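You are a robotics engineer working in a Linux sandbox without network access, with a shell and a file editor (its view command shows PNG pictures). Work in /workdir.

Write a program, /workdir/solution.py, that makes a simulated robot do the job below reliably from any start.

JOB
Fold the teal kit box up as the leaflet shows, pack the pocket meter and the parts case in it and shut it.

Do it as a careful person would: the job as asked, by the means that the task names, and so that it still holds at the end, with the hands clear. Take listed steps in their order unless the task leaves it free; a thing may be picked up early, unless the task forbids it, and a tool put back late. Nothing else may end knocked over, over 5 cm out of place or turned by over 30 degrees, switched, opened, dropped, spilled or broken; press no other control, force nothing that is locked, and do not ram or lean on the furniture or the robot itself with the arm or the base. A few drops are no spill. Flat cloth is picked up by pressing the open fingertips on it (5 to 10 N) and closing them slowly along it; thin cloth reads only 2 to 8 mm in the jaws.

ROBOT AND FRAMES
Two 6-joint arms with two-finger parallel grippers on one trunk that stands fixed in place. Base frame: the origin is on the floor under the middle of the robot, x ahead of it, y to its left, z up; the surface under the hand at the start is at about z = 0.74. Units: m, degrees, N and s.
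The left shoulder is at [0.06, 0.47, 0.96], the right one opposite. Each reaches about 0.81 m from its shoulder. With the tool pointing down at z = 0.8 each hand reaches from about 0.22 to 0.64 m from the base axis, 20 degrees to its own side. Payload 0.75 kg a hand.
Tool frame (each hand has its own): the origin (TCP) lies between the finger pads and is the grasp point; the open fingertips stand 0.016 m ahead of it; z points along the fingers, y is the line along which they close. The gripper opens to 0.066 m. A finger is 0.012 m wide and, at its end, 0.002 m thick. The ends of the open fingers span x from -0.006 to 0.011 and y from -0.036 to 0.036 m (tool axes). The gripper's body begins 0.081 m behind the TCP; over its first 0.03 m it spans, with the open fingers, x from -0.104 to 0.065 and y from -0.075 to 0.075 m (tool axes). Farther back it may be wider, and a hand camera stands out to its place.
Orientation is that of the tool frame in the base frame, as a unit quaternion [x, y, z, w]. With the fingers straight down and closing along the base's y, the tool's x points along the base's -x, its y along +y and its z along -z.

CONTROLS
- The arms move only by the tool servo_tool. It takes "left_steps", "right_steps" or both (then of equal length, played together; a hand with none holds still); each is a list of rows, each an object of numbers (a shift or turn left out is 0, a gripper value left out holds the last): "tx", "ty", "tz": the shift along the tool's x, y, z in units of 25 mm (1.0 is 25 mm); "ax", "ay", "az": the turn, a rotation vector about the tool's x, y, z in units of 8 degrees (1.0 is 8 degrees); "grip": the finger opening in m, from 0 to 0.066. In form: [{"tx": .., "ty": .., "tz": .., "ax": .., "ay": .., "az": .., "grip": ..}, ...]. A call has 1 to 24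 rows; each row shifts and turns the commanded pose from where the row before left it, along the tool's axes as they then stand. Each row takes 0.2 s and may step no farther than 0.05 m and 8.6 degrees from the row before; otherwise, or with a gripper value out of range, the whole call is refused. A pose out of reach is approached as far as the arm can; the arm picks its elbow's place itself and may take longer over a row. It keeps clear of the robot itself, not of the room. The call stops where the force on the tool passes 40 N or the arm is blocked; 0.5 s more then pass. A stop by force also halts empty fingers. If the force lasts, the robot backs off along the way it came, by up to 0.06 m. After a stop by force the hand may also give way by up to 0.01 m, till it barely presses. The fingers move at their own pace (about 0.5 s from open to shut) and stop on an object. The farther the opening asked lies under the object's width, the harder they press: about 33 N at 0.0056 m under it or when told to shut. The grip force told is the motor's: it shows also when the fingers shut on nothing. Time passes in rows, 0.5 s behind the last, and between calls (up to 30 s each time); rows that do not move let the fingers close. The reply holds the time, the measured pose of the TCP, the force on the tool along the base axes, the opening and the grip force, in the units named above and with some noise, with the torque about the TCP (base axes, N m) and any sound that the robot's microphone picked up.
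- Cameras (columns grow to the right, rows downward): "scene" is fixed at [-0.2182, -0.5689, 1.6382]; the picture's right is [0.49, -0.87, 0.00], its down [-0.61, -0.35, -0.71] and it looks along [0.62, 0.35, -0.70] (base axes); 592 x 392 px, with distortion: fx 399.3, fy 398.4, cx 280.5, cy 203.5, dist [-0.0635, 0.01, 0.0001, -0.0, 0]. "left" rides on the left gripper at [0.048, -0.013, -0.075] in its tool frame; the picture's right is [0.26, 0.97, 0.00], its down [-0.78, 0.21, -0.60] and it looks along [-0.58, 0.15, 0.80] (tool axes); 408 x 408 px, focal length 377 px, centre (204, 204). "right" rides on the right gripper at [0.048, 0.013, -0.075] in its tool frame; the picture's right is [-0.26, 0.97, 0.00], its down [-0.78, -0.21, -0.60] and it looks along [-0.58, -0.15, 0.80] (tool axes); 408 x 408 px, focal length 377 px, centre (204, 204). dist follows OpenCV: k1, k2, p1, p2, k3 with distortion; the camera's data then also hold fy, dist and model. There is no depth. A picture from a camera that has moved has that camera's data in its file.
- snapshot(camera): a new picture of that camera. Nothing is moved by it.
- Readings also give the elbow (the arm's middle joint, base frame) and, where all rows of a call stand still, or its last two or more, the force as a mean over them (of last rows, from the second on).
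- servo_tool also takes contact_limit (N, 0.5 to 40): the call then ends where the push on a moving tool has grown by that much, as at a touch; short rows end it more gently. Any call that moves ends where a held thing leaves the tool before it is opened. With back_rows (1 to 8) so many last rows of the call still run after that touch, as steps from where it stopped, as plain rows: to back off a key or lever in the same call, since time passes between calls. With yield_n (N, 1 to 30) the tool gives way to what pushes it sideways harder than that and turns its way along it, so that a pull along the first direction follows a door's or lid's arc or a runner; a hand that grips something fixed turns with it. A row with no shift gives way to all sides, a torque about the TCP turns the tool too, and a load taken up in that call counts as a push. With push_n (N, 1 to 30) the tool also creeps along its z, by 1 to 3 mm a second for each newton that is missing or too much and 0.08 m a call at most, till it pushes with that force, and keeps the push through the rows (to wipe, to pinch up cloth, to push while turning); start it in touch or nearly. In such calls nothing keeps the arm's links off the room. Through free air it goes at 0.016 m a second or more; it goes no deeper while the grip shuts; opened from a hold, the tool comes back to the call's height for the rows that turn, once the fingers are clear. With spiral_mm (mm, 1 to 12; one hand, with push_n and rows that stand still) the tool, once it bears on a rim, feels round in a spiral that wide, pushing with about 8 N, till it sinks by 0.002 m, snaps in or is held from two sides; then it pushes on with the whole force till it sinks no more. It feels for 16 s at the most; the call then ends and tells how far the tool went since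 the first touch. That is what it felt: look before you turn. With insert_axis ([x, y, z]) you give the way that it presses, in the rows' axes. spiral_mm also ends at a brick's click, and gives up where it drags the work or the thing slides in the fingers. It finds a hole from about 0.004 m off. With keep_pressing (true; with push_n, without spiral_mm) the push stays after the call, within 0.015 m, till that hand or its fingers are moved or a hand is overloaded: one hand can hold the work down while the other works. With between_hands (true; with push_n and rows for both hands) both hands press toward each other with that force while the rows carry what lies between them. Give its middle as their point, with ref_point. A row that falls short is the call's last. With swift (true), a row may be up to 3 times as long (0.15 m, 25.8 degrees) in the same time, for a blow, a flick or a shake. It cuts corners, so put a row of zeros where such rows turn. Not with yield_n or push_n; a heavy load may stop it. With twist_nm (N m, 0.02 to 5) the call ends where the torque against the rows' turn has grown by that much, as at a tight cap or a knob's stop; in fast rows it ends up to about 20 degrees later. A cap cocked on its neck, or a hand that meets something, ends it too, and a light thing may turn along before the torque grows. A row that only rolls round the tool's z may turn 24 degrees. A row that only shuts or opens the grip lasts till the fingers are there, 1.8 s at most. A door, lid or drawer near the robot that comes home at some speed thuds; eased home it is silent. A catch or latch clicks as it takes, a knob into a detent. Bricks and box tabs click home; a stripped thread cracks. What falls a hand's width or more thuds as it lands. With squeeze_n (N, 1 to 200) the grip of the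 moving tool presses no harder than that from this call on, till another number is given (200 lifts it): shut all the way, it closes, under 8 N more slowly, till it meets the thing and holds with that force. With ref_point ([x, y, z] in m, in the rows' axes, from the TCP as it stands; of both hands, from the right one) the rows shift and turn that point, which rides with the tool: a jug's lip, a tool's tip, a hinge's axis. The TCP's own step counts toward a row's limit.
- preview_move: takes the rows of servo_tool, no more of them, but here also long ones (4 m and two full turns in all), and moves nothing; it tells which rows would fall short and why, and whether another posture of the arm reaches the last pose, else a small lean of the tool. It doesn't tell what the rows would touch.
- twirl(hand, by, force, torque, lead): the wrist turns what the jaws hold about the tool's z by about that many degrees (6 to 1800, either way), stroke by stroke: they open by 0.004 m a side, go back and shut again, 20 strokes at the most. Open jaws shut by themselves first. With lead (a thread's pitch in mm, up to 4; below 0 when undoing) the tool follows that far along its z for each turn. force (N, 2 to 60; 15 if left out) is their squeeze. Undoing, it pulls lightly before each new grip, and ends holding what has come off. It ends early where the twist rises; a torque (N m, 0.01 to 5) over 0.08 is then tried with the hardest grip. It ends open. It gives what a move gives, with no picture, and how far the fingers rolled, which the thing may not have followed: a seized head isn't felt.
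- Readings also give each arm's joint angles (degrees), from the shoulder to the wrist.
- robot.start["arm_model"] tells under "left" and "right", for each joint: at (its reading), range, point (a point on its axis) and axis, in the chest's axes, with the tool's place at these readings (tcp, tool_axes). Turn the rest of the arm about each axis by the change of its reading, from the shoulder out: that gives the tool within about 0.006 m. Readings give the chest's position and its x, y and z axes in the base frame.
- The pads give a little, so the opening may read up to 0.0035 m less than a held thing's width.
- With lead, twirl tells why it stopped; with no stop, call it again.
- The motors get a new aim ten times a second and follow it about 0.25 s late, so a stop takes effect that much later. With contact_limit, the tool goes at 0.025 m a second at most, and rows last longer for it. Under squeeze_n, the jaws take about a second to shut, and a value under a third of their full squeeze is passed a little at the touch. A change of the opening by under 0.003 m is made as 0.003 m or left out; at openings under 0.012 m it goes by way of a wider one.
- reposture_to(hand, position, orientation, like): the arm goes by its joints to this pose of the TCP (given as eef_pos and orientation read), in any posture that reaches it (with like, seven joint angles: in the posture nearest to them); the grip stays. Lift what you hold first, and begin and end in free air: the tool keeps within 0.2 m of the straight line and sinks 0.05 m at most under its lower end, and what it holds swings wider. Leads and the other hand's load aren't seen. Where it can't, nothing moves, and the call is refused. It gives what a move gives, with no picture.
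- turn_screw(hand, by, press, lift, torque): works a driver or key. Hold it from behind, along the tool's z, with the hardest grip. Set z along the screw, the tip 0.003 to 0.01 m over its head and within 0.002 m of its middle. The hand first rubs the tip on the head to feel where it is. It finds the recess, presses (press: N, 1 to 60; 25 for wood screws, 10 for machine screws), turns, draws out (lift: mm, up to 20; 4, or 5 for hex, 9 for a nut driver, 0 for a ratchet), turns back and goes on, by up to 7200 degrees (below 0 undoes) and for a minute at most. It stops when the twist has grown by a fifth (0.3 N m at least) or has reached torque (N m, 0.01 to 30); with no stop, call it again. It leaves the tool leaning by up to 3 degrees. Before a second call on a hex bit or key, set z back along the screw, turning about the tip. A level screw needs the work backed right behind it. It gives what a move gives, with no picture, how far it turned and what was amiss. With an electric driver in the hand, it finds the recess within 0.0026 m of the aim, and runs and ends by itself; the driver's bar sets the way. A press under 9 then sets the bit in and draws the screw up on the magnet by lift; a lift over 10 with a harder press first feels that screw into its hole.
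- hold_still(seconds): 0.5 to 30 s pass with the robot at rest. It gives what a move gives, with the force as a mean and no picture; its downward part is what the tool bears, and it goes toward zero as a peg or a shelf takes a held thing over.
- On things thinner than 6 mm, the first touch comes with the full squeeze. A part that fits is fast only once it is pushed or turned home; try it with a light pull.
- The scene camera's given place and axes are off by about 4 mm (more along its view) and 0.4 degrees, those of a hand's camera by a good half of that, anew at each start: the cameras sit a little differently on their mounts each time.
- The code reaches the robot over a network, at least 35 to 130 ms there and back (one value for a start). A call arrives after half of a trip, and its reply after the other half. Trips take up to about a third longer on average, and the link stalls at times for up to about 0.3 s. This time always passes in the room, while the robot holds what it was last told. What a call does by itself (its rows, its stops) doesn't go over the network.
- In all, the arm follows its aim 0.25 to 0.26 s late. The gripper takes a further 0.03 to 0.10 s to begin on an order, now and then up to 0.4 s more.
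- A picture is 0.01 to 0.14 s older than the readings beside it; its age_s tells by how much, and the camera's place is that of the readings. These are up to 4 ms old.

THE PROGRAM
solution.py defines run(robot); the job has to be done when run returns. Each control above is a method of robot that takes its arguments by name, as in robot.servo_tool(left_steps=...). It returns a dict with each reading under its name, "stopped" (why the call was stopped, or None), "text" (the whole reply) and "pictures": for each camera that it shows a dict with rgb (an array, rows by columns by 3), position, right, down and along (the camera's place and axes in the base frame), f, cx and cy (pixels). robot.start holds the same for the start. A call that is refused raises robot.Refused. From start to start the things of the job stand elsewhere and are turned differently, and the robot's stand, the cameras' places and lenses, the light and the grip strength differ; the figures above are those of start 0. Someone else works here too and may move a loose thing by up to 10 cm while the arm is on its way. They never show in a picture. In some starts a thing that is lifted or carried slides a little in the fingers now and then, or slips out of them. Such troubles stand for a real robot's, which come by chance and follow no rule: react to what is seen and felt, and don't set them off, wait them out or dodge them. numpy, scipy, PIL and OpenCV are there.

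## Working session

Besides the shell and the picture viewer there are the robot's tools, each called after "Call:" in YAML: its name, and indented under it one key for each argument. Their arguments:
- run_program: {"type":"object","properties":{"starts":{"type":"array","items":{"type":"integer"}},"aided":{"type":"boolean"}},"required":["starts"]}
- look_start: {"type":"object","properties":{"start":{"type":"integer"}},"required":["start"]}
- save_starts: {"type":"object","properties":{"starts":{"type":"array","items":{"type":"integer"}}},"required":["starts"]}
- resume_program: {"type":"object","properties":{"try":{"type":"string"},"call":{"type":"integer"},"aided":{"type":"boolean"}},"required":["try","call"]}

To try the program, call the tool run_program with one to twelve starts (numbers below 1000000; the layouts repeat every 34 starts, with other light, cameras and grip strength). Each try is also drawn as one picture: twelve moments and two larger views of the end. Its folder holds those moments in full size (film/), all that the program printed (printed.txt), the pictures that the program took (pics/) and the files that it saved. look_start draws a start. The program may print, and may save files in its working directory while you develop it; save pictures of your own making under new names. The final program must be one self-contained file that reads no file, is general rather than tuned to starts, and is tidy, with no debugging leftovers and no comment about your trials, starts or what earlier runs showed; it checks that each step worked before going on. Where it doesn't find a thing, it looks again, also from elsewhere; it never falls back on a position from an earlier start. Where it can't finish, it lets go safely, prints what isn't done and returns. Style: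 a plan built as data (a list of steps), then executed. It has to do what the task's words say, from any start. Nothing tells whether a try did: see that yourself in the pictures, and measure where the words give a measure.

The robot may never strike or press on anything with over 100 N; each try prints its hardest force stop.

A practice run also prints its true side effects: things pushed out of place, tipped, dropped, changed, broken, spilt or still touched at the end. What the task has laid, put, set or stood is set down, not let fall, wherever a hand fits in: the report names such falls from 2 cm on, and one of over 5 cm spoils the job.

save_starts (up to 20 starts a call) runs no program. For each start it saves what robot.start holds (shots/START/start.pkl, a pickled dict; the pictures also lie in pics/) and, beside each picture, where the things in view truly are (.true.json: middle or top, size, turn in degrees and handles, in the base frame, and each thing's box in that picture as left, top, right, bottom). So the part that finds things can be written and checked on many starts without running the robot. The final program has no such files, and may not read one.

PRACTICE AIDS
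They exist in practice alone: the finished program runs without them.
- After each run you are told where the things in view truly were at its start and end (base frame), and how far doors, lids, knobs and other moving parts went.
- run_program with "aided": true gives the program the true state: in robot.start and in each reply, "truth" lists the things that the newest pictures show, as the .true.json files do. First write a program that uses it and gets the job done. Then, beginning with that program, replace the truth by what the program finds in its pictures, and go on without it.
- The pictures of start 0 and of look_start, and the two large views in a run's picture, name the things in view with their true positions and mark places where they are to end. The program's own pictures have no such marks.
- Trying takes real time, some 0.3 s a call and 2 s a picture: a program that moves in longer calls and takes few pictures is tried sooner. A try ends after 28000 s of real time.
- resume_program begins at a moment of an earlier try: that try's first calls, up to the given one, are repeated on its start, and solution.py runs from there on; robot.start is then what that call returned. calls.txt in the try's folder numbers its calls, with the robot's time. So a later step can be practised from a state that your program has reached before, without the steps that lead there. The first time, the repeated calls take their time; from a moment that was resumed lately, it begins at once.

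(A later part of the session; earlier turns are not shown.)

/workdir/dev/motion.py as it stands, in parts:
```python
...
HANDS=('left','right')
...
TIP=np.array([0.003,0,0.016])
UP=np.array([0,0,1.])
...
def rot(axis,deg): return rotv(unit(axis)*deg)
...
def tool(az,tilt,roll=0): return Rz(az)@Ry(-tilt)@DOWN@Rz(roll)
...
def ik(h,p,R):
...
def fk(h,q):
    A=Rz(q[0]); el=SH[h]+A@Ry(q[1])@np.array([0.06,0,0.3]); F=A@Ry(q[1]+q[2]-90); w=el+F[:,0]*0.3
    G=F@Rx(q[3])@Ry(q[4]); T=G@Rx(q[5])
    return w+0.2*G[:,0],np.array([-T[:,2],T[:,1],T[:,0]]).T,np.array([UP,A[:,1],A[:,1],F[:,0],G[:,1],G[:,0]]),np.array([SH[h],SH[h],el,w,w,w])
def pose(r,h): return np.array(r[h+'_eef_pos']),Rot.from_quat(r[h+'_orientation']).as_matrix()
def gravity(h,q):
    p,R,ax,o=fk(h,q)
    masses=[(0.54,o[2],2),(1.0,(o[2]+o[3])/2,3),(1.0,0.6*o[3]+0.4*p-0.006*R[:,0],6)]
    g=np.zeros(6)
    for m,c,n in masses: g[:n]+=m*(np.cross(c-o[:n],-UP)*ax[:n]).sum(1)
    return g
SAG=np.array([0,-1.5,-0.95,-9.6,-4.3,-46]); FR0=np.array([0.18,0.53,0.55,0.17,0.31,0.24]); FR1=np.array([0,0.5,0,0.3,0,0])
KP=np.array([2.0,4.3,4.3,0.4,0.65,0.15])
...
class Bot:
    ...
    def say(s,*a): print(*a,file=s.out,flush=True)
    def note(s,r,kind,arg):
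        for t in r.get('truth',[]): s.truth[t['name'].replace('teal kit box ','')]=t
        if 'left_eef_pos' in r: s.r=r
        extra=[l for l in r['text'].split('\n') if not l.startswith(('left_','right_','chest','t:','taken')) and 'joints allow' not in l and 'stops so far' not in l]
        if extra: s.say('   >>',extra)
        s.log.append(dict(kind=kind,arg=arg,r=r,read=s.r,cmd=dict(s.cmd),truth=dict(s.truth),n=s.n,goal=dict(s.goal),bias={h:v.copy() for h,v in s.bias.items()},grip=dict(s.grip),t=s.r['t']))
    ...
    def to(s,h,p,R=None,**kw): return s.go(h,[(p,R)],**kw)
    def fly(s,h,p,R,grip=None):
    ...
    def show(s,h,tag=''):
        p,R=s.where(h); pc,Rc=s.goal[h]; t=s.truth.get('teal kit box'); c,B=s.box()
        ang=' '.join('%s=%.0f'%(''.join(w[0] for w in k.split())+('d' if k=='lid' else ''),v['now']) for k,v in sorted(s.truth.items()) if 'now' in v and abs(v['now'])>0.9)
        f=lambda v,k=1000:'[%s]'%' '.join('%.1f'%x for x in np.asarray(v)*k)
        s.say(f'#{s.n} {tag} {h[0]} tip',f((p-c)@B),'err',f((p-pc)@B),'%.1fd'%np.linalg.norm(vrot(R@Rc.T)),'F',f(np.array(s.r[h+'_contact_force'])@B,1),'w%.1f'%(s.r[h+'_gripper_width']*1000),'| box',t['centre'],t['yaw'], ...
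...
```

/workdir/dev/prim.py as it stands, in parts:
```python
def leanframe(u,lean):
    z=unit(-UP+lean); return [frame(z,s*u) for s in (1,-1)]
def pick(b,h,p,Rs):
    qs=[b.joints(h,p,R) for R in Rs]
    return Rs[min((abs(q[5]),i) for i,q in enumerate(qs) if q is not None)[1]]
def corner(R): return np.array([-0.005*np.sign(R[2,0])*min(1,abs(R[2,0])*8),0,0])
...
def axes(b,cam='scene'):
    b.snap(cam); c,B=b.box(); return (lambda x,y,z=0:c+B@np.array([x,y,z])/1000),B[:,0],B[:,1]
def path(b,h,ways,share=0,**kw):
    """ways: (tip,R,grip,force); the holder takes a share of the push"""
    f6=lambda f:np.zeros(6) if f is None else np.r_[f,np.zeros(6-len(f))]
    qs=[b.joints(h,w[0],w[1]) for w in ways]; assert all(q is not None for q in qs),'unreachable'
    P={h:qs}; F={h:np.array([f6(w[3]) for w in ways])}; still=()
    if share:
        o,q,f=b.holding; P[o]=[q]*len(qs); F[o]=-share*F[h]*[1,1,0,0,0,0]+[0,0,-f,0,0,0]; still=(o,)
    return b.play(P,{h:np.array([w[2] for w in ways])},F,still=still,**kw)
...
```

View /workdir/runs/031_start0/film.png

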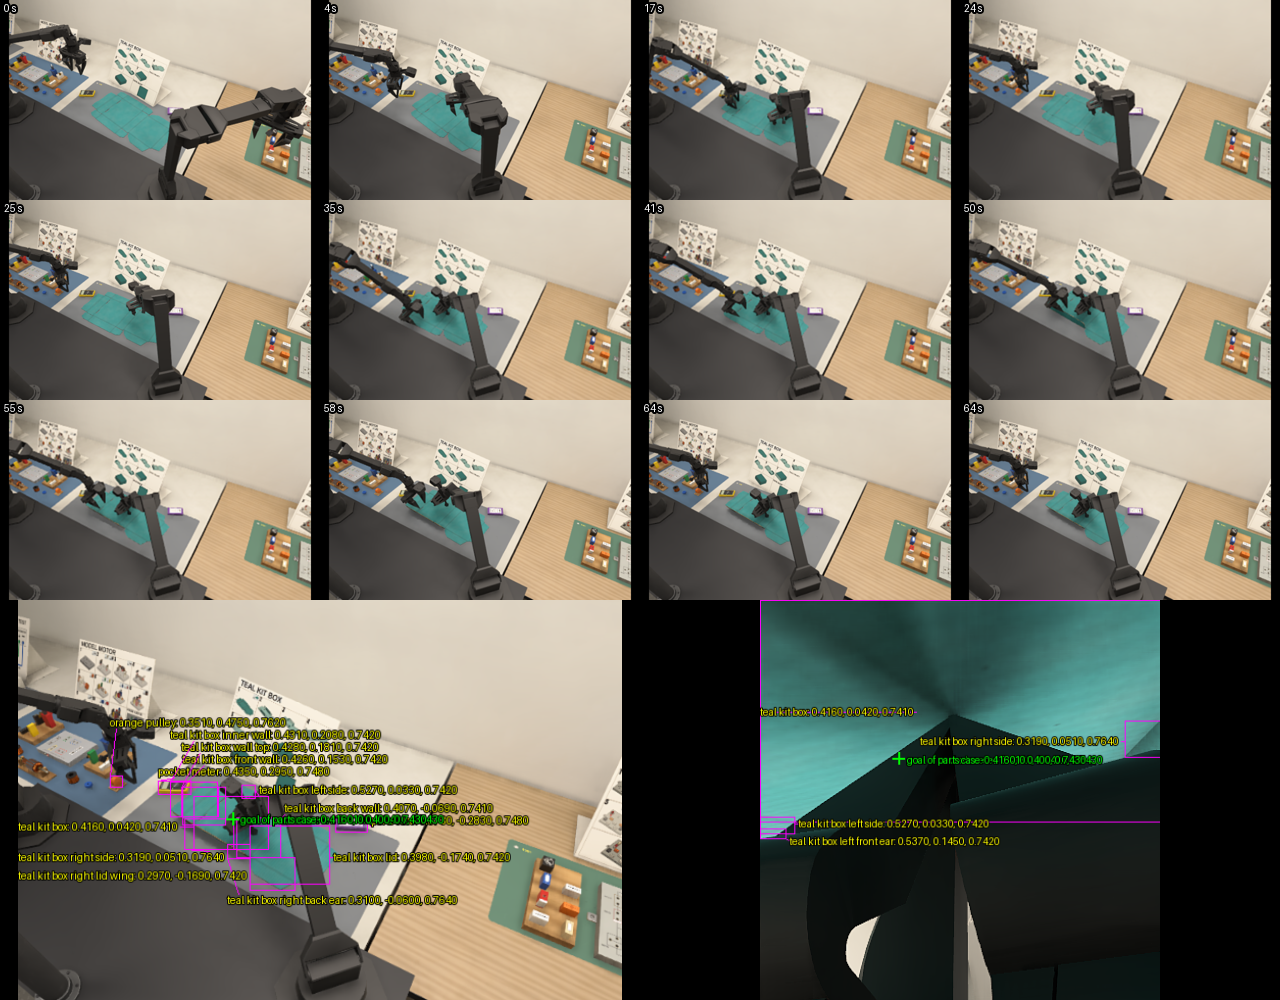

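```bash
cd /workdir; cat runs/031_start0/printed.txt | tail -30; cat shots/0/pics/000_scene.true.json | python3 -c "
import json,sys
d=json.load(sys.stdin)
for t in (d if isinstance(d,list) else d.get('things',d)): print(t)" | cut -c1-330
```

```text
Traceback (most recent call last):
  File "solution.py", line 202, in run
    try: body(b)
         ~~~~^^^
  File "solution.py", line 304, in body
    raise_(b,'left',W(s*86.5,15),s*X,48.9,-Y*0.4); b.show('right')
    ~~~~~~^^^^^^^^^^^^^^^^^^^^^^^^^^^^^^^^^^^^^^^
  File "solution.py", line 283, in raise_
    b.fly(h,E+u*0.006+UP*0.04,R,grip=w)
    ~~~~~^^^^^^^^^^^^^^^^^^^^^^^^^^^^^^
  File "solution.py", line 168, in fly
    p=np.asarray(p,float); q0=s.q(h); q1=s.joints(h,p,R); assert q1 is not None,'unreachable'
                                                                 ^^^^^^^^^^^^^^
AssertionError: unreachable
{'name': 'teal kit box', 'centre': [0.414, -0.004, 0.742], 'size': [0.173, 0.173, 0.003], 'yaw': 169.0, 'tilt': 0, 'foot_top_z': [0.74, 0.743], 'box': [182, 193, 261, 252]}
{'name': 'pocket meter', 'centre': [0.435, 0.295, 0.748], 'size': [0.052, 0.098, 0.017], 'yaw': 27.0, 'tilt': 0, 'foot_top_z': [0.74, 0.757], 'box': [137, 177, 169, 190]}
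{'name': 'teal kit box inside', 'top': [0.413, -0.005, 0.743], 'size': [0.146, 0.136], 'yaw': 169.0}
{'name': 'parts case', 'centre': [0.573, -0.283, 0.748], 'size': [0.051, 0.093, 0.017], 'yaw': -154.0, 'tilt': 0, 'foot_top_z': [0.74, 0.757], 'box': [311, 211, 340, 226]}
{'name': 'teal kit box right front ear', 'centre': [0.326, 0.128, 0.742], 'handles': [[0.334, 0.149, 0.742]], 'moves': 'turns', 'axis': [0.98, -0.19, 0.0], 'pivot': [0.319, 0.099, 0.742], 'now': 0.0, 'shut_open': [90.0, 0.0], 'box': [161, 214, 181, 232]}
{'name': 'teal kit box wall top', 'centre': [0.44, 0.133, 0.742], 'moves': 'turns', 'axis': [0.98, -0.19, 0.0], 'pivot': [0.439, 0.13, 0.742], 'now': 0.0, 'shut_open': [90.0, 0.0], 'box': [170, 186, 211, 215]}
{'name': 'teal kit box inner wall', 'centre': [0.445, 0.16, 0.742], 'handles': [[0.448, 0.176, 0.741]], 'moves': 'turns', 'axis': [0.98, -0.19, 0.0], 'pivot': [0.44, 0.136, 0.742], 'now': 0.0, 'shut_open': [90.0, 0.0], 'box': [163, 181, 210, 213]}
{'name': 'teal kit box front wall', 'centre': [0.434, 0.106, 0.742], 'moves': 'turns', 'axis': [0.98, -0.19, 0.0], 'pivot': [0.43, 0.081, 0.742], 'now': 0.0, 'shut_open': [90.0, 0.0], 'box': [171, 186, 222, 223]}
{'name': 'teal kit box right side', 'centre': [0.304, 0.017, 0.742], 'moves': 'turns', 'axis': [0.19, 0.98, 0.0], 'pivot': [0.329, 0.013, 0.742], 'now': -0.0, 'shut_open': [90.0, 0.0], 'box': [170, 223, 220, 262]}
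{'name': 'teal kit box left front ear', 'centre': [0.544, 0.086, 0.742], 'handles': [[0.538, 0.11, 0.742]], 'moves': 'turns', 'axis': [0.98, -0.19, 0.0], 'pivot': [0.539, 0.057, 0.742], 'now': 0.0, 'shut_open': [90.0, 0.0], 'box': [211, 180, 233, 193]}
{'name': 'teal kit box right back ear', 'centre': [0.284, -0.092, 0.742], 'handles': [[0.284, -0.113, 0.742]], 'moves': 'turns', 'axis': [-0.98, 0.19, 0.0], 'pivot': [0.288, -0.064, 0.742], 'now': -0.0, 'shut_open': [90.0, 0.0], 'box': [208, 252, 232, 270]}
{'name': 'teal kit box left side', 'centre': [0.523, -0.025, 0.742], 'moves': 'turns', 'axis': [-0.19, -0.98, 0.0], 'pivot': [0.498, -0.02, 0.742], 'now': -0.0, 'shut_open': [90.0, 0.0], 'box': [223, 186, 271, 217]}
{'name': 'parts holder', 'centre': [0.58, -0.86, 0.75], 'size': [0.118, 0.236, 0.02], 'yaw': -90.0, 'tilt': 0, 'foot_top_z': [0.74, 0.76], 'box': [493, 252, 552, 343]}
{'name': 'teal kit box back wall', 'centre': [0.393, -0.113, 0.742], 'moves': 'turns', 'axis': [-0.98, 0.19, 0.0], 'pivot': [0.397, -0.089, 0.742], 'now': -0.1, 'shut_open': [90.0, 0.0], 'box': [220, 218, 273, 261]}
{'name': 'orange pulley', 'centre': [0.351, 0.475, 0.762], 'size': [0.034, 0.034, 0.016], 'yaw': 180.0, 'tilt': 90, 'foot_top_z': [0.744, 0.78], 'box': [90, 172, 102, 183]}
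{'name': 'box leaflet', 'centre': [0.68, 0.042, 0.873], 'size': [0.42, 0.193, 0.265], 'yaw': -101.0, 'tilt': 0, 'foot_top_z': [0.74, 1.005], 'box': [194, 75, 319, 210]}
```

```bash
cd /workdir; head -24 runs/031_start0/calls.txt | cut -c1-150; ./res 031 18
cat > dev/exp.py <<'EOF'
def rows(n,**k): return [dict(tx=0.0,**k) for _ in range(n)]
def body(b):
    W,X,Y=axes(b)
    h='right'; R=tool(85,45,0); p=W(20,-8)
    b.fly(h,p+UP*0.08,R,grip=0); b.to(h,p+UP*0.012-R@corner(R),learn=True); b.to(h,p+UP*0.003-R@corner(R),force=[0,0,-3],step=0.005); b.show(h,'hold')
    b.rest[h]=None
    r=b.robot.servo_tool(right_steps=rows(10),push_n=22,keep_pressing=True,insert_axis=list(map(float,R.T@-UP))); b.n+=1; b.note(r,'x',None); b.say(r['text']); b.show(h,'pressed')
    W,X,Y=axes(b)
    h='left'; H=W(-86.5,15); u=-X; L=48.9; ramp=5; w=0.06; lean=-Y*0.4
    ax=np.cross(u,UP); R=pick(b,h,H,[rot(ax,-ramp)@R for R in leanframe(u,lean)])
    off=-rot(ax,-ramp)@u*w/2-R@corner(R); pt=R.T@-off; E=H+u*L/1000+off
    b.fly(h,E+u*0.006+UP*0.04,R,grip=w)
    b.to(h,E+u*0.006+UP*0.005,step=0.012,learn=True); b.show(h,'above'); b.show('right')
    path(b,h,[(E+u*o/1000+UP*z/1000,R,w,[*(-UP*3),*pt]) for o,z in ((6,2),(6,0),(4,0),(2,0),(0,0))]); b.show(h,'touch')
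    r=b.robot.servo_tool(left_steps=rows(8),push_n=6,insert_axis=list(map(float,R.T@-u))); b.n+=1; b.note(r,'x',None); b.show(h,'pushed'); b.show('right')
    for k in range(4):
        d=R.T@UP*0.003/0.025
        r=b.robot.servo_tool(left_steps=[dict(tx=float(d[0]),ty=float(d[1]),tz=float(d[2]))]*4,push_n=6,insert_axis=list(map(float,R.T@-u))); b.n+=1; b.note(r,'x',None); b.show(h,'up'); b.show('right')
EOF
cat dev/motion.py dev/prim.py dev/exp.py > solution.py
```

```text
1 1.4 s reposture_to
2 3.8 s reposture_to
3 3.9 s snapshot
4 3.9 s snapshot
5 4.0 s snapshot
6 6.4 s servo_tool
7 7.8 s servo_tool
8 8.7 s servo_tool
9 10.7 s servo_tool
10 12.1 s servo_tool
11 13.0 s servo_tool
12 17.4 s servo_tool
13 18.4 s servo_tool
14 19.8 s servo_tool
15 20.7 s servo_tool
16 22.1 s servo_tool
17 24.5 s servo_tool
18 24.5 s snapshot
19 26.9 s servo_tool
20 28.3 s servo_tool
21 29.2 s servo_tool
22 29.2 s snapshot
23 32.0 s servo_tool
24 33.2 s servo_tool
/workdir/runs/031_start0 24.5 snap
```

Call:
resume_program:
  try: "031_start0"
  call: 18
  aided: true

```text
start 0: the program ran to its end; ended at 45 s after 14 calls; force stops 0; side effects: kit box is still touched; picture: runs/032_start0/film.png
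truly, at the start (base frame, m): teal kit box middle [0.414, -0.004, 0.742], turned 169.0 degrees; pocket meter middle [0.435, 0.295, 0.748], turned 27.0 degrees; teal kit box inside top [0.413, -0.005, 0.743], turned 169.0 degrees; parts case middle [0.573, -0.283, 0.748], turned -154.0 degrees; teal kit box right front ear middle [0.326, 0.128, 0.742], turned to 0.0 degrees (shut 90.0, open 0.0); teal kit box wall top middle [0.44, 0.133, 0.742], turned to 0.0 degrees (shut 90.0, open 0.0); teal kit box inner wall middle [0.445, 0.16, 0.742], turned to 0.0 degrees (shut 90.0, open 0.0); teal kit box front wall middle [0.434, 0.106, 0.742], turned to 0.0 degrees (shut 90.0, open 0.0); teal kit box right side middle [0.304, 0.017, 0.742], turned to -0.0 degrees (shut 90.0, open 0.0); teal kit box left front ear middle [0.544, 0.086, 0.742], turned to 0.0 degrees (shut 90.0, open 0.0); teal kit box right back ear middle [0.284, -0.092, 0.742], turned to -0.0 degrees (shut 90.0, open 0.0); teal kit box left side middle [0.523, -0.025, 0.742], turned to -0.0 degrees (shut 90.0, open 0.0); parts holder middle [0.58, -0.86, 0.75], turned -90.0 degrees; teal kit box back wall middle [0.393, -0.113, 0.742], turned to -0.1 degrees (shut 90.0, open 0.0); orange pulley middle [0.351, 0.475, 0.762], turned 180.0 degrees; box leaflet middle [0.68, 0.042, 0.873], turned -101.0 degrees
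truly, at the end (base frame, m): teal kit box middle [0.404, 0.055, 0.741], turned 177.0 degrees; pocket meter middle [0.436, 0.301, 0.748], turned 28.0 degrees; teal kit box inside top [0.404, 0.053, 0.743], turned 177.0 degrees; parts case middle [0.573, -0.283, 0.748], turned -154.0 degrees; teal kit box right side middle [0.293, 0.06, 0.741], turned to 0.0 degrees (shut 90.0, open 0.0); teal kit box left side middle [0.515, 0.05, 0.742], turned to 0.1 degrees (shut 90.0, open 0.0); teal kit box back wall middle [0.399, -0.056, 0.741], turned to 0.1 degrees (shut 90.0, open 0.0); teal kit box right front ear middle [0.299, 0.173, 0.742], turned to 0.1 degrees (shut 90.0, open 0.0); teal kit box front wall middle [0.41, 0.166, 0.742], turned to 0.2 degrees (shut 90.0, open 0.0); teal kit box right back ear middle [0.288, -0.05, 0.742], turned to 0.1 degrees (shut 90.0, open 0.0); teal kit box left front ear middle [0.521, 0.162, 0.742], turned to 0.1 degrees (shut 90.0, open 0.0); teal kit box wall top middle [0.411, 0.194, 0.742], turned to -0.0 degrees (shut 90.0, open 0.0); teal kit box inner wall middle [0.412, 0.221, 0.742], turned to 0.2 degrees (shut 90.0, open 0.0); teal kit box lid middle [0.394, -0.162, 0.742], turned to -0.1 degrees (shut 90.0, open 0.0); teal kit box left lid wing middle [0.495, -0.17, 0.742], turned to 0.1 degrees (shut 90.0, open 0.0); teal kit box right lid wing middle [0.293, -0.16, 0.742], turned to 0.2 degrees (shut 90.0, open 0.0)
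truly, parts that move: teal kit box right front ear turns from 90 (shut) to 0 (open) degrees: 0 at the start, 0 to 0.1 on the way, 0.1 at the end; teal kit box wall top turns from 90 (shut) to 0 (open) degrees: 0 at the start, -0.1 to 0.1 on the way, -0 at the end; teal kit box inner wall turns from 90 (shut) to 0 (open) degrees: 0 at the start, 0 to 0.2 on the way, 0.2 at the end; teal kit box front wall turns from 90 (shut) to 0 (open) degrees: 0 at the start, -0.1 to 0.2 on the way, 0.2 at the end; teal kit box right side turns from 90 (shut) to 0 (open) degrees: -0 at the start, -0 to 10.2 on the way, 0 at the end; teal kit box left front ear turns from 90 (shut) to 0 (open) degrees: 0 at the start, 0 to 0.1 on the way, 0.1 at the end; teal kit box right back ear turns from 90 (shut) to 0 (open) degrees: -0 at the start, -0 to 0.1 on the way, 0.1 at the end; teal kit box left side turns from 90 (shut) to 0 (open) degrees: -0 at the start, -0 to 0.1 on the way, 0.1 at the end
```

```bash
cd /workdir; ./o | cut -c1-250
```

```text
== /workdir/runs/032_start0
#22 hold r tip [18.0 -5.6 5.2] err [-1.2 -1.1 -1.3] 0.6d F [-10.2 -12.0 8.9] w0.0 | box [0.394, 0.048, 0.741] 179.0 0 
t: 32.0
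left_eef_pos: [0.3187, 0.3011, 0.8947]
left_orientation: [0.362, 0.929, -0.018, 0.081]
left_contact_force: [7.3, -5.9, -3.8]
left_mean force: [7.72, -5.6, -4.36]
left_torque: [-0.16, -0.16, 0.03]
left_gripper_width: 0.0659
left_grip_force: 0.0
left_joint angles: [33.1, -5.5, 0.0, 130.6, 0.2, 45.4, -9.7]
left_elbow: [0.086, 0.4529, 1.264]
right_eef_pos: [0.425, 0.0413, 0.7567]
right_orientation: [-0.644, 0.655, 0.257, 0.3]
right_contact_force: [-9.5, -8.6, 24.9]
right_mean force: [-9.26, -10.24, 19.88]
right_still pressing with: 22
right_torque: [0.1, 0.23, 0.4]
right_gripper_width: 0.0
right_grip_force: 24.8
right_joint angles: [46.1, 54.4, 0.0, 75.5, 69.7, 29.1, -100.1]
right_elbow: [0.2528, -0.269, 1.0861]
right joints allow a turn about the tool's z of: [270.0, -70.0]
chest position: [-0.0001, -0.0, 0.9599]
chest axes: [[1.0, 0.0, 0.0003], [0.0, 1.0, 0.0], [-0.0003, 0.0, 1.0]]
#23 pressed r tip [25.8 2.5 5.0] err [10.4 12.1 -1.5] 3.3d F [-9.3 -8.8 24.9] w0.0 | box [0.398, 0.053, 0.741] 179.0 0 
#26 above l tip [-111.3 10.9 9.1] err [0.3 0.5 -0.4] 0.2d F [-7.1 9.4 5.6] w60.1 | box [0.398, 0.053, 0.741] 179.0 0 
#26  r tip [29.5 6.7 5.3] err [14.2 16.3 -1.3] 4.3d F [-8.7 -10.9 31.0] w0.0 | box [0.398, 0.053, 0.741] 179.0 0 
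#27 touch l tip [-111.7 11.4 3.8] err [-6.0 1.0 -0.7] 1.1d F [-13.7 13.0 11.9] w60.8 | box [0.398, 0.053, 0.741] 179.0 0 
#28 pushed l tip [-110.0 10.7 3.8] err [-4.3 0.3 -0.7] 1.1d F [-13.3 13.5 11.1] w60.8 | box [0.398, 0.053, 0.741] 179.0 0 
#28  r tip [30.4 7.0 5.1] err [15.0 16.6 -1.4] 4.5d F [-7.1 -8.8 28.8] w0.0 | box [0.398, 0.053, 0.741] 179.0 0 
#29 up l tip [-108.6 13.8 4.0] err [-2.9 3.4 -0.5] 1.9d F [-8.2 5.0 -3.9] w60.5 | box [0.398, 0.053, 0.741] 179.0 0 
#29  r tip [30.8 7.4 5.1] err [15.4 17.0 -1.4] 4.6d F [-10.0 -11.8 32.9] w0.0 | box [0.398, 0.053, 0.741] 179.0 0 
#30 up l tip [-106.9 13.3 6.6] err [-0.1 5.8 2.2] 3.6d F [-11.3 3.2 -7.8] w61.2 | box [0.399, 0.054, 0.741] 178.0 0 rs=5
#30  r tip [29.7 7.3 5.3] err [15.2 17.6 -1.3] 4.7d F [-8.4 -10.2 31.9] w0.0 | box [0.399, 0.054, 0.741] 178.0 0 rs=5
#31 up l tip [-106.4 13.3 10.8] err [4.4 8.9 6.3] 4.6d F [-10.7 1.0 -12.2] w61.2 | box [0.403, 0.055, 0.741] 177.0 0 rs=10
#31  r tip [25.8 6.7 5.3] err [15.0 17.9 -1.3] 4.7d F [-7.7 -9.2 31.2] w0.0 | box [0.403, 0.055, 0.741] 177.0 0 rs=10
#32 up l tip [-82.3 13.1 31.0] err [29.5 8.8 26.5] 2.8d F [-2.1 1.0 -9.1] w60.1 | box [0.404, 0.055, 0.741] 177.0 0 
#32  r tip [25.6 6.9 5.4] err [15.8 18.2 -1.2] 4.8d F [-7.6 -8.4 30.3] w0.0 | box [0.404, 0.055, 0.741] 177.0 0 
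```

```bash
cd /workdir; cat dev/kp2.py; cat > dev/wls.py <<'EOF'
import sys,pickle,glob
exec(open('/workdir/dev/motion.py').read().split('class Bot')[0])
d=glob.glob(f'/workdir/runs/{sys.argv[1]}*')[0]
log=pickle.load(open(d+'/log.pkl','rb'))
lo,hi=int(sys.argv[2]),int(sys.argv[3])
np.set_printoptions(precision=2)
for e in log:
    if e['kind']=='snap' or not lo<=e['n']<=hi: continue
    r=e['read']; s='#%d '%e['n']
    for h in HANDS:
        p,R=pose(r,h); q=ik(h,p,R); _,_,ax,o=fk(h,q)
        tau=np.cross(ax,p-o)@np.array(r[h+'_contact_force'])+ax@np.array(r[h+'_torque'])
        w=r[h+'_gripper_width']; best=None
        for k in (-1,1):
            tip=p+R@(TIP+[0,k*w/2,0]); J=np.cross(ax,tip-o); sig=np.array([.36,3.5,2.4,.09,.2,.04])
            F=np.linalg.lstsq(J/sig[:,None],tau/sig,rcond=None)[0]; res=(tau-J@F)/sig
            if best is None or res@res<best[0]: best=(res@res,F,res,k)
        s+=f'{h[0]} F {best[1].round(1)} res {best[2].round(1)}   '
    print(s)
EOF
python3 dev/wls.py 031 19 36; python3 dev/wls.py 032 19 36
```

```text
import pickle,glob,sys,numpy as np
exec(open('dev/motion.py').read())
np.set_printoptions(precision=2)
h=sys.argv[2]; last=None
for e in pickle.load(open(glob.glob(f'runs/{sys.argv[1]}*/log.pkl')[0],'rb')):
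    if e['kind']!='servo' or e['r']['stopped']: continue
    r=e['r']; q=ik(h,*pose(r,h)); c=ik(h,*e['cmd'][h]); p,R,ax,o=fk(h,q)
    tau=np.cross(ax,p-o)@np.array(r[h+'_contact_force'])+ax@np.array(r[h+'_torque']); g=gravity(h,q)
    f=lambda v:' '.join('%6.2f'%x for x in v)
    print(e['n'],'c-q-sag',f(c-q-SAG*g),'| -tau',f(-tau),'| dq',f(q-last if last is not None else q*0)); last=q
#19 l F [-1.2 -1.  -1.9] res [ 0.1  0.   0.1 -0.   0.3 -0.4]   r F [-11.9 -13.3   4.5] res [ 0.  -0.2 -0.2 -0.   0.2 -3.3]   
#20 l F [-0.5 -0.6 -0.9] res [ 0.1  0.   0.1 -0.   0.  -0.1]   r F [-11.5 -12.5   7.3] res [ 0.  -0.  -0.1 -0.   0.2 -2.3]   
#21 l F [-0.5  0.3 -1.6] res [-0.1  0.   0.1  0.1  0.1  0.1]   r F [-6.1 -8.9 20.8] res [ 0.  -0.  -0.2 -0.   0.1 -1.7]   
#23 l F [-6.1 10.8 11.4] res [ 0.6  0.9  0.7  0.9  1.3 -3.1]   r F [ 2.4  4.1 13.6] res [-0.1  0.5  0.1  0.1 -0.   2. ]   
#24 l F [-6.   9.8 11.1] res [ 0.5  0.7  0.4  0.5  0.7 -1.8]   r F [ 1.8  3.8 14.8] res [-0.1  0.5  0.1  0.2 -0.1  2.6]   
#25 l F [-10.4  10.4  13.7] res [ 0.2  0.2  0.5  0.6  0.4 -1.3]   r F [ 2.   2.4 14.9] res [-0.1  0.5  0.2  0.2 -0.1  2.1]   
#26 l F [-23.6  13.6  22.4] res [ 0.5  0.9  0.3  0.7  0.7 -1.8]   r F [13.3  5.3  9.4] res [ 0.  -0.3 -0.  -0.1 -0.1  0.6]   
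#27 l F [-12.6  -0.3 -12.8] res [-0.2  0.   0.4  0.9  0.1  0.2]   r F [15.5  7.7  8.1] res [ 0.1 -0.3 -0.3 -0.1  0.1 -1.9]   
#28 l F [-11.5   0.6 -10.2] res [-0.3  0.   0.3  0.5 -0.1 -0.2]   r F [14.5  6.1  9.2] res [ 0.1 -0.3 -0.3 -0.1  0.2 -3.2]   
#29 l F [  0.7  -1.2 -10.1] res [-0.2 -0.   0.4  0.9  0.4  0.5]   r F [ 8.9  0.6 10.6] res [ 0.  -0.2  0.1 -0.  -0.1  1.1]   
#30 l F [ 5.5 -7.4 -6.9] res [-0.1  0.1 -0.4 -0.6 -0.4  1.3]   r F [-1.5 -3.9 18.3] res [-0.1  0.5  0.2  0.1 -0.1  2.8]   
#32 l F [-1.2  0.6 -6.2] res [ 0.2  0.2  0.3  0.1  0.2 -0.6]   r F [-1.2 -4.  18.1] res [-0.1  0.5  0.1  0.1 -0.1  2.1]   
#33 l F [-4.8  5.8  6.3] res [ 0.   0.1  0.   0.2  0.1 -0.4]   r F [-1.9 -2.9 18.4] res [-0.1  0.4  0.1  0.1 -0.   1.8]   
#34 l F [-11.7   4.6   0.3] res [ 0.7  1.1  0.9  0.6  0.9 -2.8]   r F [ 3.1 -1.5 13.6] res [-0.   0.3  0.   0.1  0.   0.1]   
#35 l F [-11.5   9.    3.2] res [-0.1 -0.2  0.2  0.3  0.  -0.7]   r F [ 3.7 -0.4 12.5] res [ 0.  -0.1 -0.1 -0.   0.1 -0.9]   
#36 l F [-12.6  10.6  10.8] res [ 0.3  0.3  0.1 -0.5  0.1 -0. ]   r F [ 3.3 -1.1 12. ] res [ 0.  -0.1 -0.1 -0.   0.1 -0.9]   
#20 l F [ 7.2 -5.7 -4.6] res [-0.4 -0.1 -0.5 -0.4 -3.3  4.7]   r F [-11.  -12.2   4.7] res [ 0.  -0.1 -0.1 -0.   0.1 -1.8]   
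#21 l F [ 5.6 -5.5 -5.9] res [-0.6 -0.2 -0.6 -0.3 -3.6  5. ]   r F [-11.3 -12.8   6.7] res [ 0.  -0.1 -0.2 -0.1  0.2 -2.7]   
#22 l F [ 6.  -4.2 -4.6] res [-0.5 -0.1 -0.5 -0.3 -3.3  4.7]   r F [-11.3 -12.5   8.9] res [ 0.  -0.1 -0.2 -0.1  0.2 -2.4]   
#23 l F [ 5.2 -4.6 -4.5] res [-0.5 -0.1 -0.5 -0.3 -2.9  4.1]   r F [-11.   -9.9  24.7] res [ 0.  -0.1 -0.3 -0.1  0.2 -3.3]   
#25 l F [-5.4 10.8  9.6] res [ 0.4  0.6  0.5  0.9  0.9 -2.5]   r F [-10.  -11.6  29.5] res [ 0.  -0.2 -0.3 -0.2  0.2 -3.7]   
#26 l F [-7.   9.9 10.8] res [ 0.4  0.7  0.5  0.8  0.7 -2. ]   r F [-10.3 -11.9  30.3] res [ 0.  -0.2 -0.3 -0.1  0.2 -3.7]   
#27 l F [-11.2  10.1  12.7] res [ 0.2  0.2  0.5  0.8  0.4 -1.7]   r F [-10.8 -11.7  30.8] res [ 0.  -0.2 -0.4 -0.2  0.3 -4.2]   
#28 l F [-11.2  11.1  16.2] res [ 0.4  0.7  0.9  1.2  0.8 -2.8]   r F [-8.7 -9.8 27.9] res [ 0.  -0.3 -0.4 -0.2  0.2 -4.1]   
#29 l F [-6.1  2.5 -5.1] res [-0.2 -0.1  0.2  0.5 -0.   0. ]   r F [-11.3 -12.5  31.9] res [ 0.  -0.2 -0.3 -0.2  0.2 -3.7]   
#30 l F [-9.   1.3 -9.2] res [-0.4 -0.2  0.2  0.1 -0.6 -0.8]   r F [-10.  -10.9  31.1] res [ 0.  -0.2 -0.3 -0.1  0.2 -3.5]   
#31 l F [ -7.1  -2.2 -15.6] res [-0.7 -0.3  0.3  1.5  0.2  0.6]   r F [-9.3 -9.7 30.1] res [ 0.  -0.3 -0.3 -0.2  0.2 -3.8]   
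#32 l F [  0.7  -1.6 -11.3] res [-0.5 -0.3  0.1  0.7 -0.1 -0. ]   r F [-8.9 -8.8 29.9] res [ 0.  -0.1 -0.2 -0.1  0.1 -2. ]   
```

```bash
cd /workdir; cat > dev/wls.py <<'EOF'
import sys,pickle,glob
exec(open('/workdir/dev/motion.py').read().split('class Bot')[0])
d=glob.glob(f'/workdir/runs/{sys.argv[1]}*')[0]
log=pickle.load(open(d+'/log.pkl','rb'))
lo,hi=int(sys.argv[2]),int(sys.argv[3])
f=lambda v:' '.join('%5.1f'%x for x in v)
for e in log:
    if e['kind']=='snap' or not lo<=e['n']<=hi: continue
    r=e['read']; s='#%d '%e['n']
    for h in HANDS:
        p,R=pose(r,h); q=ik(h,p,R); _,_,ax,o=fk(h,q); c=ik(h,*e['cmd'][h])
        tau=KP*(c-q-SAG*gravity(h,q)); sig=KP*(FR0+FR1*abs(c-q))
        w=r[h+'_gripper_width']; best=None
        for k in (-1,1):
            tip=p+R@(TIP+[0,k*w/2,0]); J=np.cross(ax,tip-o)
            F=np.linalg.lstsq(J/sig[:,None],tau/sig,rcond=None)[0]; res=(tau-J@F)/sig
            if best is None or res@res<best[0]: best=(res@res,F,res,k)
        s+=f'{h[0]} F {f(best[1])} res {f(best[2])} | '
    print(s)
EOF
python3 dev/wls.py 031 5 46
```

```text
#6 l F   3.4  -2.4  -8.5 res   0.1   0.3  -0.7  -0.1  -0.1  -0.2 | r F   0.7   0.2  -6.0 res   0.5   0.4   0.3  -0.3  -0.1   0.2 | 
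#7 l F   3.0  -2.7 -10.3 res  -0.4   0.5  -0.7   0.5   0.5   0.4 | r F   0.6   0.1  -5.7 res   0.5   0.4   0.2  -0.2   0.0   0.0 | 
#8 l F   4.0  -3.5 -15.0 res  -0.3   0.3  -0.1   0.2  -0.5  -0.6 | r F   0.5   0.1  -5.2 res   0.5   0.5   0.1  -0.2   0.1  -0.0 | 
#9 l F   1.5  -2.6  -8.5 res   0.1  -0.0   0.3   0.2   0.9  -1.3 | r F   3.8   2.2 -13.0 res  -0.6  -0.2   0.0   0.5   0.0  -0.1 | 
#10 l F   1.1  -2.2  -7.4 res   0.1   0.2   0.1   0.2   1.1  -1.4 | r F   3.0   3.1 -10.3 res   0.2   0.3  -0.7   0.1  -0.4   0.7 | 
#11 l F   1.2  -2.3  -7.6 res   0.1   0.1   0.2   0.2   1.1  -1.5 | r F   4.3   3.4 -16.6 res  -0.1   0.0  -0.2  -0.1   0.5  -0.6 | 
#12 l F   1.3  -1.3  -2.4 res   0.6   0.0   2.1  -0.5   0.1  -0.4 | r F   0.2   2.4  -8.9 res  -0.3   0.9  -1.1   0.0   0.7   0.7 | 
#13 l F  -3.5   2.4  12.0 res  -0.2  -0.0   0.4   0.2  -0.2  -0.2 | r F   0.7   1.4  -5.5 res   0.0  -0.0  -0.2  -0.4   0.6   0.9 | 
#14 l F  -6.5   4.3  22.0 res  -0.7   0.7   0.4   0.8  -0.1  -0.2 | r F   0.6   1.3  -5.3 res   0.0  -0.0  -0.1  -0.3   0.6   0.9 | 
#15 l F   0.1  -0.7  -3.5 res  -0.2  -0.1  -0.5   0.2  -0.1   0.1 | r F  -5.5  -5.3  18.3 res   0.9   0.4   0.8  -0.9  -1.2   1.3 | 
#16 l F   0.3  -0.9  -4.0 res  -0.2  -0.2  -0.3   0.1  -0.1   0.2 | r F  -3.6  -3.0  13.7 res   0.4   0.1   0.4  -0.4  -0.2   0.3 | 
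#17 l F   1.3   0.9  -7.0 res   0.0  -1.1   0.6  -0.0  -0.2  -0.1 | r F   0.3   0.7  -3.2 res   0.1  -0.3  -0.0  -0.1   0.1   0.2 | 
#19 l F   0.5  -0.3  -1.2 res  -0.1  -0.1   0.2   0.1   0.0   0.0 | r F   2.1   4.3  -2.1 res  -0.3   1.4  -0.1   0.8   0.5  -3.2 | 
#20 l F   0.5  -0.4  -1.1 res  -0.2  -0.1   0.3   0.1  -0.0  -0.0 | r F   2.0   3.6  -2.1 res  -0.4   2.1  -0.2   1.5   0.9  -5.5 | 
#21 l F   0.6  -0.4  -1.4 res  -0.2  -0.2   0.3   0.1  -0.0  -0.0 | r F   3.4   4.9  -7.1 res  -0.3   1.9   1.6   0.5   0.5  -3.7 | 
#23 l F   3.9  -8.6 -14.0 res   0.5   0.0  -0.7  -1.1   0.3   0.4 | r F   0.8   0.3  -7.4 res  -0.3   1.5   1.3   0.8   0.4  -1.8 | 
#24 l F   5.8 -11.6 -18.3 res   1.5  -0.3  -0.5  -2.0   2.0   2.6 | r F   0.9   0.5  -8.0 res  -0.3   1.4   1.3   0.8   0.3  -1.2 | 
#25 l F   0.9   3.3   4.1 res   1.0   2.6  -1.4  -2.4   0.3   1.3 | r F   0.9   0.5  -8.2 res  -0.3   1.4   1.2   0.8   0.3  -1.1 | 
#26 l F  13.7  -4.6 -16.0 res   0.5   0.2  -1.5   0.2   1.0   0.9 | r F  -2.6   3.5 -10.5 res  -0.2   1.1   1.0   0.6   0.1   0.6 | 
#27 l F   3.7  11.1  28.6 res   0.1   0.3   0.1   0.2   0.1  -0.3 | r F  -2.5   4.5 -13.1 res  -0.1   0.9   0.5   0.5  -0.1   2.2 | 
#28 l F   3.7  11.4  24.6 res  -0.0   0.3  -0.4  -0.2  -0.1   0.3 | r F  -2.7   4.5 -14.3 res  -0.1   0.7   0.1   0.3  -0.1   2.7 | 
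#29 l F  -0.4   2.8   2.5 res  -0.4  -0.5  -0.8  -2.6  -1.1   3.0 | r F  -1.8   5.3 -14.9 res  -0.1   0.7   0.2   0.4  -0.1   2.8 | 
#30 l F  -0.7   0.1   1.2 res  -0.0  -0.5   0.8  -0.1  -0.3  -0.2 | r F   2.3   4.0  -8.6 res  -0.3   1.6   1.1   0.5   0.3  -1.3 | 
#32 l F   0.5   4.6   0.6 res  -0.5  -0.7  -1.5  -3.9  -1.3   3.6 | r F   1.4   2.4  -8.2 res  -0.2   1.6   0.6   0.5   0.3  -0.7 | 
#33 l F   5.4  -8.2 -14.8 res   1.5   0.0  -0.4  -2.0   1.7   2.2 | r F   1.8   3.0  -5.4 res  -0.3   2.0   1.3   0.4   0.4  -2.5 | 
#34 l F   2.1   7.9  21.2 res   0.1   0.3   0.2  -2.0  -0.8   2.8 | r F  -0.2   2.9  -6.2 res  -0.3   1.8   0.9   0.4   0.4  -1.8 | 
#35 l F   2.3   0.3  -3.1 res   1.1   1.8  -0.7  -3.3   0.1   2.7 | r F  -0.1   3.3  -6.5 res  -0.3   1.8   1.0   0.4   0.4  -1.8 | 
#36 l F   3.6  -3.0  -7.2 res   1.5   1.4  -0.4  -1.3   1.0   2.2 | r F  -0.1   3.3  -6.5 res  -0.3   1.8   1.0   0.4   0.4  -1.8 | 
#37 l F  -1.7   1.0   6.2 res   0.8  -0.3   1.2  -1.3   0.5   1.2 | r F  -0.1   3.1  -6.5 res  -0.3   1.8   0.9   0.4   0.4  -1.7 | 
#38 l F  -3.4   5.6  12.8 res  -0.1   0.1  -0.2  -0.2  -0.3  -0.6 | r F  -0.1   3.1  -6.5 res  -0.3   1.8   0.9   0.4   0.4  -1.7 | 
#39 l F  -1.5   2.4   4.5 res  -0.3  -0.4  -0.5  -0.2  -0.3   1.1 | r F  -0.1   3.1  -6.5 res  -0.3   1.8   0.9   0.4   0.4  -1.7 | 
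#40 l F  -0.3   1.7   3.0 res   0.3   0.4   0.4  -1.3  -0.5   2.0 | r F  -0.1   0.1  -2.1 res   0.0  -0.8   0.3  -0.0  -0.2   1.2 | 
#41 l F  -0.3   1.6   2.8 res   0.3   0.4   0.4  -1.2  -0.5   1.9 | r F   0.8   2.3  -1.7 res   0.1  -0.8  -0.2  -0.1   0.0  -0.7 | 
#43 l F   3.9   0.1 -15.0 res   0.3  -1.5   0.5  -0.1  -0.2  -0.1 | r F  -0.5  -0.5  -0.5 res   0.0  -0.1   0.0  -0.0  -0.0   0.2 | 
#44 l F   2.7  -1.8  -8.1 res   0.4  -0.5  -0.0  -0.2   0.7   0.9 | r F   1.0   2.2  -3.0 res   0.0  -0.8   0.8   0.1  -0.0  -0.6 | 
#45 l F   2.9  -1.9  -8.6 res   0.4  -0.6  -0.0  -0.3   0.7   0.9 | r F   0.4   1.5  -3.1 res  -0.4   2.0  -1.6   0.3   0.6   0.7 | 
#46 l F   2.9  -1.9  -8.6 res   0.4  -0.6  -0.0  -0.3   0.7   0.9 | r F   1.7   2.3  -6.0 res  -0.2   1.9   0.1   0.2   0.3  -1.7 | 
```

```bash
cd /workdir; cat > dev/kp3.py <<'EOF'
import pickle,glob,sys,numpy as np
exec(open('dev/motion.py').read().split('class Bot')[0])
h=sys.argv[2]; lo,hi=int(sys.argv[3]),int(sys.argv[4]); last=None
f=lambda v:' '.join('%6.2f'%x for x in v)
for e in pickle.load(open(glob.glob(f'runs/{sys.argv[1]}*/log.pkl')[0],'rb')):
    if e['kind']!='servo' or e['r']['stopped'] or not lo<=e['n']<=hi: continue
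    r=e['r']; q=ik(h,*pose(r,h)); c=ik(h,*e['cmd'][h]); p,R,ax,o=fk(h,q); g=gravity(h,q)
    J=np.cross(ax,p+R@TIP-o)
    print(e['n'],'c-q-sag',f(c-q-SAG*g),'|dq',f(q-last if last is not None else q*0),'|F',r[h+'_contact_force'],r[h+'_torque']); last=q
print('q',f(q),'sag',f(SAG*g)); print('per 10N down',f(J@[0,0,-10]/KP)); print('per 10N x',f(J@[10,0,0]/KP)); print('per 10N y',f(J@[0,10,0]/KP))
EOF
python3 dev/kp3.py 031 right 19 36; python3 dev/kp3.py 031 left 23 36
```

```text
19 c-q-sag   0.18   1.18  -0.20   0.88  -0.56  -0.80 |dq   0.00   0.00   0.00   0.00   0.00  -0.00 |F [-11.4, -13.2, 5.4] [-0.1, 0.19, 0.31]
20 c-q-sag   0.04   1.42  -0.29   1.27  -0.31  -1.35 |dq   0.32   7.92  -1.42   9.28  -3.74 -10.59 |F [-10.7, -11.9, 7.3] [-0.03, 0.21, 0.28]
21 c-q-sag  -0.05   3.12   0.96  -0.16  -0.93  -0.94 |dq  -0.10   1.40  -0.31   0.96   0.16  -2.47 |F [-4.4, -7.3, 20.5] [-0.03, 0.28, 0.33]
23 c-q-sag  -0.20   2.39   1.24  -0.96  -0.21  -0.44 |dq   0.15  -0.13   0.11  -0.54  -0.37   0.13 |F [4.8, 6.7, 9.8] [0.21, 0.34, 0.23]
24 c-q-sag  -0.18   2.38   1.25  -1.02  -0.25  -0.30 |dq  -0.01   0.01  -0.01   0.06   0.04  -0.14 |F [4.1, 6.4, 11.0] [0.17, 0.35, 0.2]
25 c-q-sag  -0.17   2.36   1.25  -1.04  -0.26  -0.27 |dq  -0.02   0.01  -0.00   0.01   0.01  -0.03 |F [4.2, 4.8, 11.1] [0.21, 0.32, 0.2]
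26 c-q-sag   1.26   2.63   1.33  -1.00   0.88   0.21 |dq  -0.27  -0.12   0.16  -0.12   0.35  -0.38 |F [12.0, 4.1, 11.6] [-0.01, -0.36, -0.31]
27 c-q-sag   1.41   2.69   1.16  -1.30   0.79   0.59 |dq  -0.13  -0.06   0.17   0.30   0.12  -0.38 |F [15.9, 8.0, 10.0] [-0.02, -0.2, -0.02]
28 c-q-sag   1.46   2.72   1.05  -1.58   0.79   0.72 |dq  -0.04  -0.02   0.12   0.28   0.01  -0.13 |F [15.2, 6.6, 10.9] [0.05, -0.17, 0.08]
29 c-q-sag   1.38   2.69   1.09  -1.50   0.50   0.71 |dq   0.01   0.02  -0.05  -0.08   0.21   0.00 |F [6.9, -1.3, 12.1] [0.1, -0.39, -0.38]
30 c-q-sag   0.09   2.58   0.92  -0.58  -0.64  -0.36 |dq   0.17  -0.04  -0.08  -0.84  -0.30   0.99 |F [0.6, -1.6, 14.7] [0.09, 0.37, 0.19]
32 c-q-sag   0.04   2.65   0.76  -0.80  -0.39  -0.18 |dq   0.05  -0.08   0.16   0.23  -0.25  -0.18 |F [1.0, -1.6, 14.7] [0.1, 0.36, 0.22]
33 c-q-sag   0.01   2.65   0.88  -0.27  -0.44  -0.64 |dq   0.03   0.01  -0.12  -0.53   0.05   0.46 |F [0.2, -0.6, 15.2] [0.11, 0.36, 0.23]
34 c-q-sag   0.51   2.65   0.84  -0.43   0.23  -0.42 |dq  -0.50  -0.00   0.03   0.17  -0.66  -0.22 |F [4.9, 0.3, 11.4] [0.13, 0.2, 0.2]
35 c-q-sag   0.55   2.64   0.87  -0.41   0.19  -0.41 |dq  -0.04   0.01  -0.02  -0.02   0.03  -0.01 |F [4.2, 0.0, 12.8] [0.06, -0.01, 0.06]
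36 c-q-sag   0.55   2.64   0.87  -0.41   0.19  -0.41 |dq   0.00   0.00   0.00   0.00   0.00   0.00 |F [3.7, -0.8, 12.3] [0.06, -0.02, 0.05]
q  45.61  51.61  78.90  62.77  29.48 -94.97 sag   0.00  -1.62  -0.37   0.28   0.01   0.01
per 10N down   0.00   1.42   0.79  -1.77  -0.05   0.01
per 10N x  -2.51  -0.35  -0.58   0.14  -3.31  -0.20
per 10N y   1.80  -0.36  -0.59   1.97   0.30   0.01
23 c-q-sag  -0.21   1.19  -0.31  -0.67  -0.63   0.72 |dq  -0.00   0.00   0.00  -0.00   0.00   0.00 |F [-5.8, 10.1, 4.6] [0.33, 0.19, -0.07]
24 c-q-sag  -0.02   1.24  -0.38  -1.24  -0.45   1.49 |dq   0.12   5.07   0.20  -4.68  -5.32   4.79 |F [-5.3, 8.6, 5.0] [0.31, 0.28, -0.14]
25 c-q-sag   0.69   1.73  -0.78  -0.21   0.28   0.67 |dq   0.24   0.81  -0.28  -2.49   0.09   3.43 |F [-12.1, 13.0, 12.2] [-0.11, 0.1, -0.11]
26 c-q-sag   2.30   1.36  -0.92   1.10  -1.64  -0.05 |dq   0.76   0.43  -0.83  -0.57  -0.34   1.70 |F [-21.9, 10.7, 15.3] [0.64, 1.12, -0.33]
27 c-q-sag   1.93  -2.11  -0.88   0.58  -0.74   0.10 |dq   0.47  -0.93  -0.24   4.08   0.43  -3.42 |F [-14.9, 2.5, -12.6] [-0.28, 0.02, 0.11]
28 c-q-sag   1.95  -1.76  -0.94   0.79  -0.40   0.58 |dq   0.44  -1.57  -0.40   1.71   1.83  -1.67 |F [-13.2, 2.5, -10.6] [-0.26, 0.03, 0.12]
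29 c-q-sag   0.20  -1.06  -0.33  -0.77   0.15   1.06 |dq   2.28  -1.21  -1.31   2.66   1.53  -0.11 |F [-1.7, 1.7, -10.0] [-0.33, -0.19, 0.08]
30 c-q-sag  -0.14  -0.98   0.42  -0.09  -0.10   0.04 |dq  -4.80  -1.93   3.65  -1.69  -0.42  -4.13 |F [8.2, -11.4, -7.8] [0.3, 0.31, -0.02]
32 c-q-sag   0.48  -0.98  -0.53  -1.26   0.46   1.70 |dq   2.61  -0.59  -1.30  -2.72   2.91   6.52 |F [-1.8, 1.6, -8.1] [-0.22, -0.31, 0.04]
33 c-q-sag   0.28   1.19  -0.24  -0.94  -0.24   0.97 |dq   0.49   5.98  -0.32  -6.69  -5.28   7.76 |F [-4.5, 5.2, 5.6] [0.27, 0.26, -0.13]
34 c-q-sag   1.37  -1.42  -0.68  -0.25  -0.60   0.77 |dq   2.50  -2.19  -3.92   5.42   6.66  -3.61 |F [-11.7, 4.9, -8.5] [-0.19, 0.0, 0.03]
35 c-q-sag   0.72   1.27  -0.31  -0.49  -0.28   0.85 |dq   2.73   0.60  -3.86  -0.25   3.09   2.04 |F [-14.1, 11.9, 5.1] [-0.15, -0.22, 0.02]
36 c-q-sag   0.53   1.50  -0.15   0.05  -0.38   0.57 |dq   1.73   3.23  -3.04  -1.84   0.50   3.03 |F [-11.4, 9.7, 8.1] [0.02, 0.26, 0.0]
q -49.85  33.21  99.96 -19.81  27.47  58.55 sag   0.00  -1.36  -0.34  -0.11  -0.11  -0.03
per 10N down   0.00   1.18   0.68   0.58   0.95  -0.02
per 10N x   2.04  -0.28  -0.61   1.48  -2.71   0.20
per 10N y   1.51   0.33   0.72   1.96   1.67  -0.00
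```

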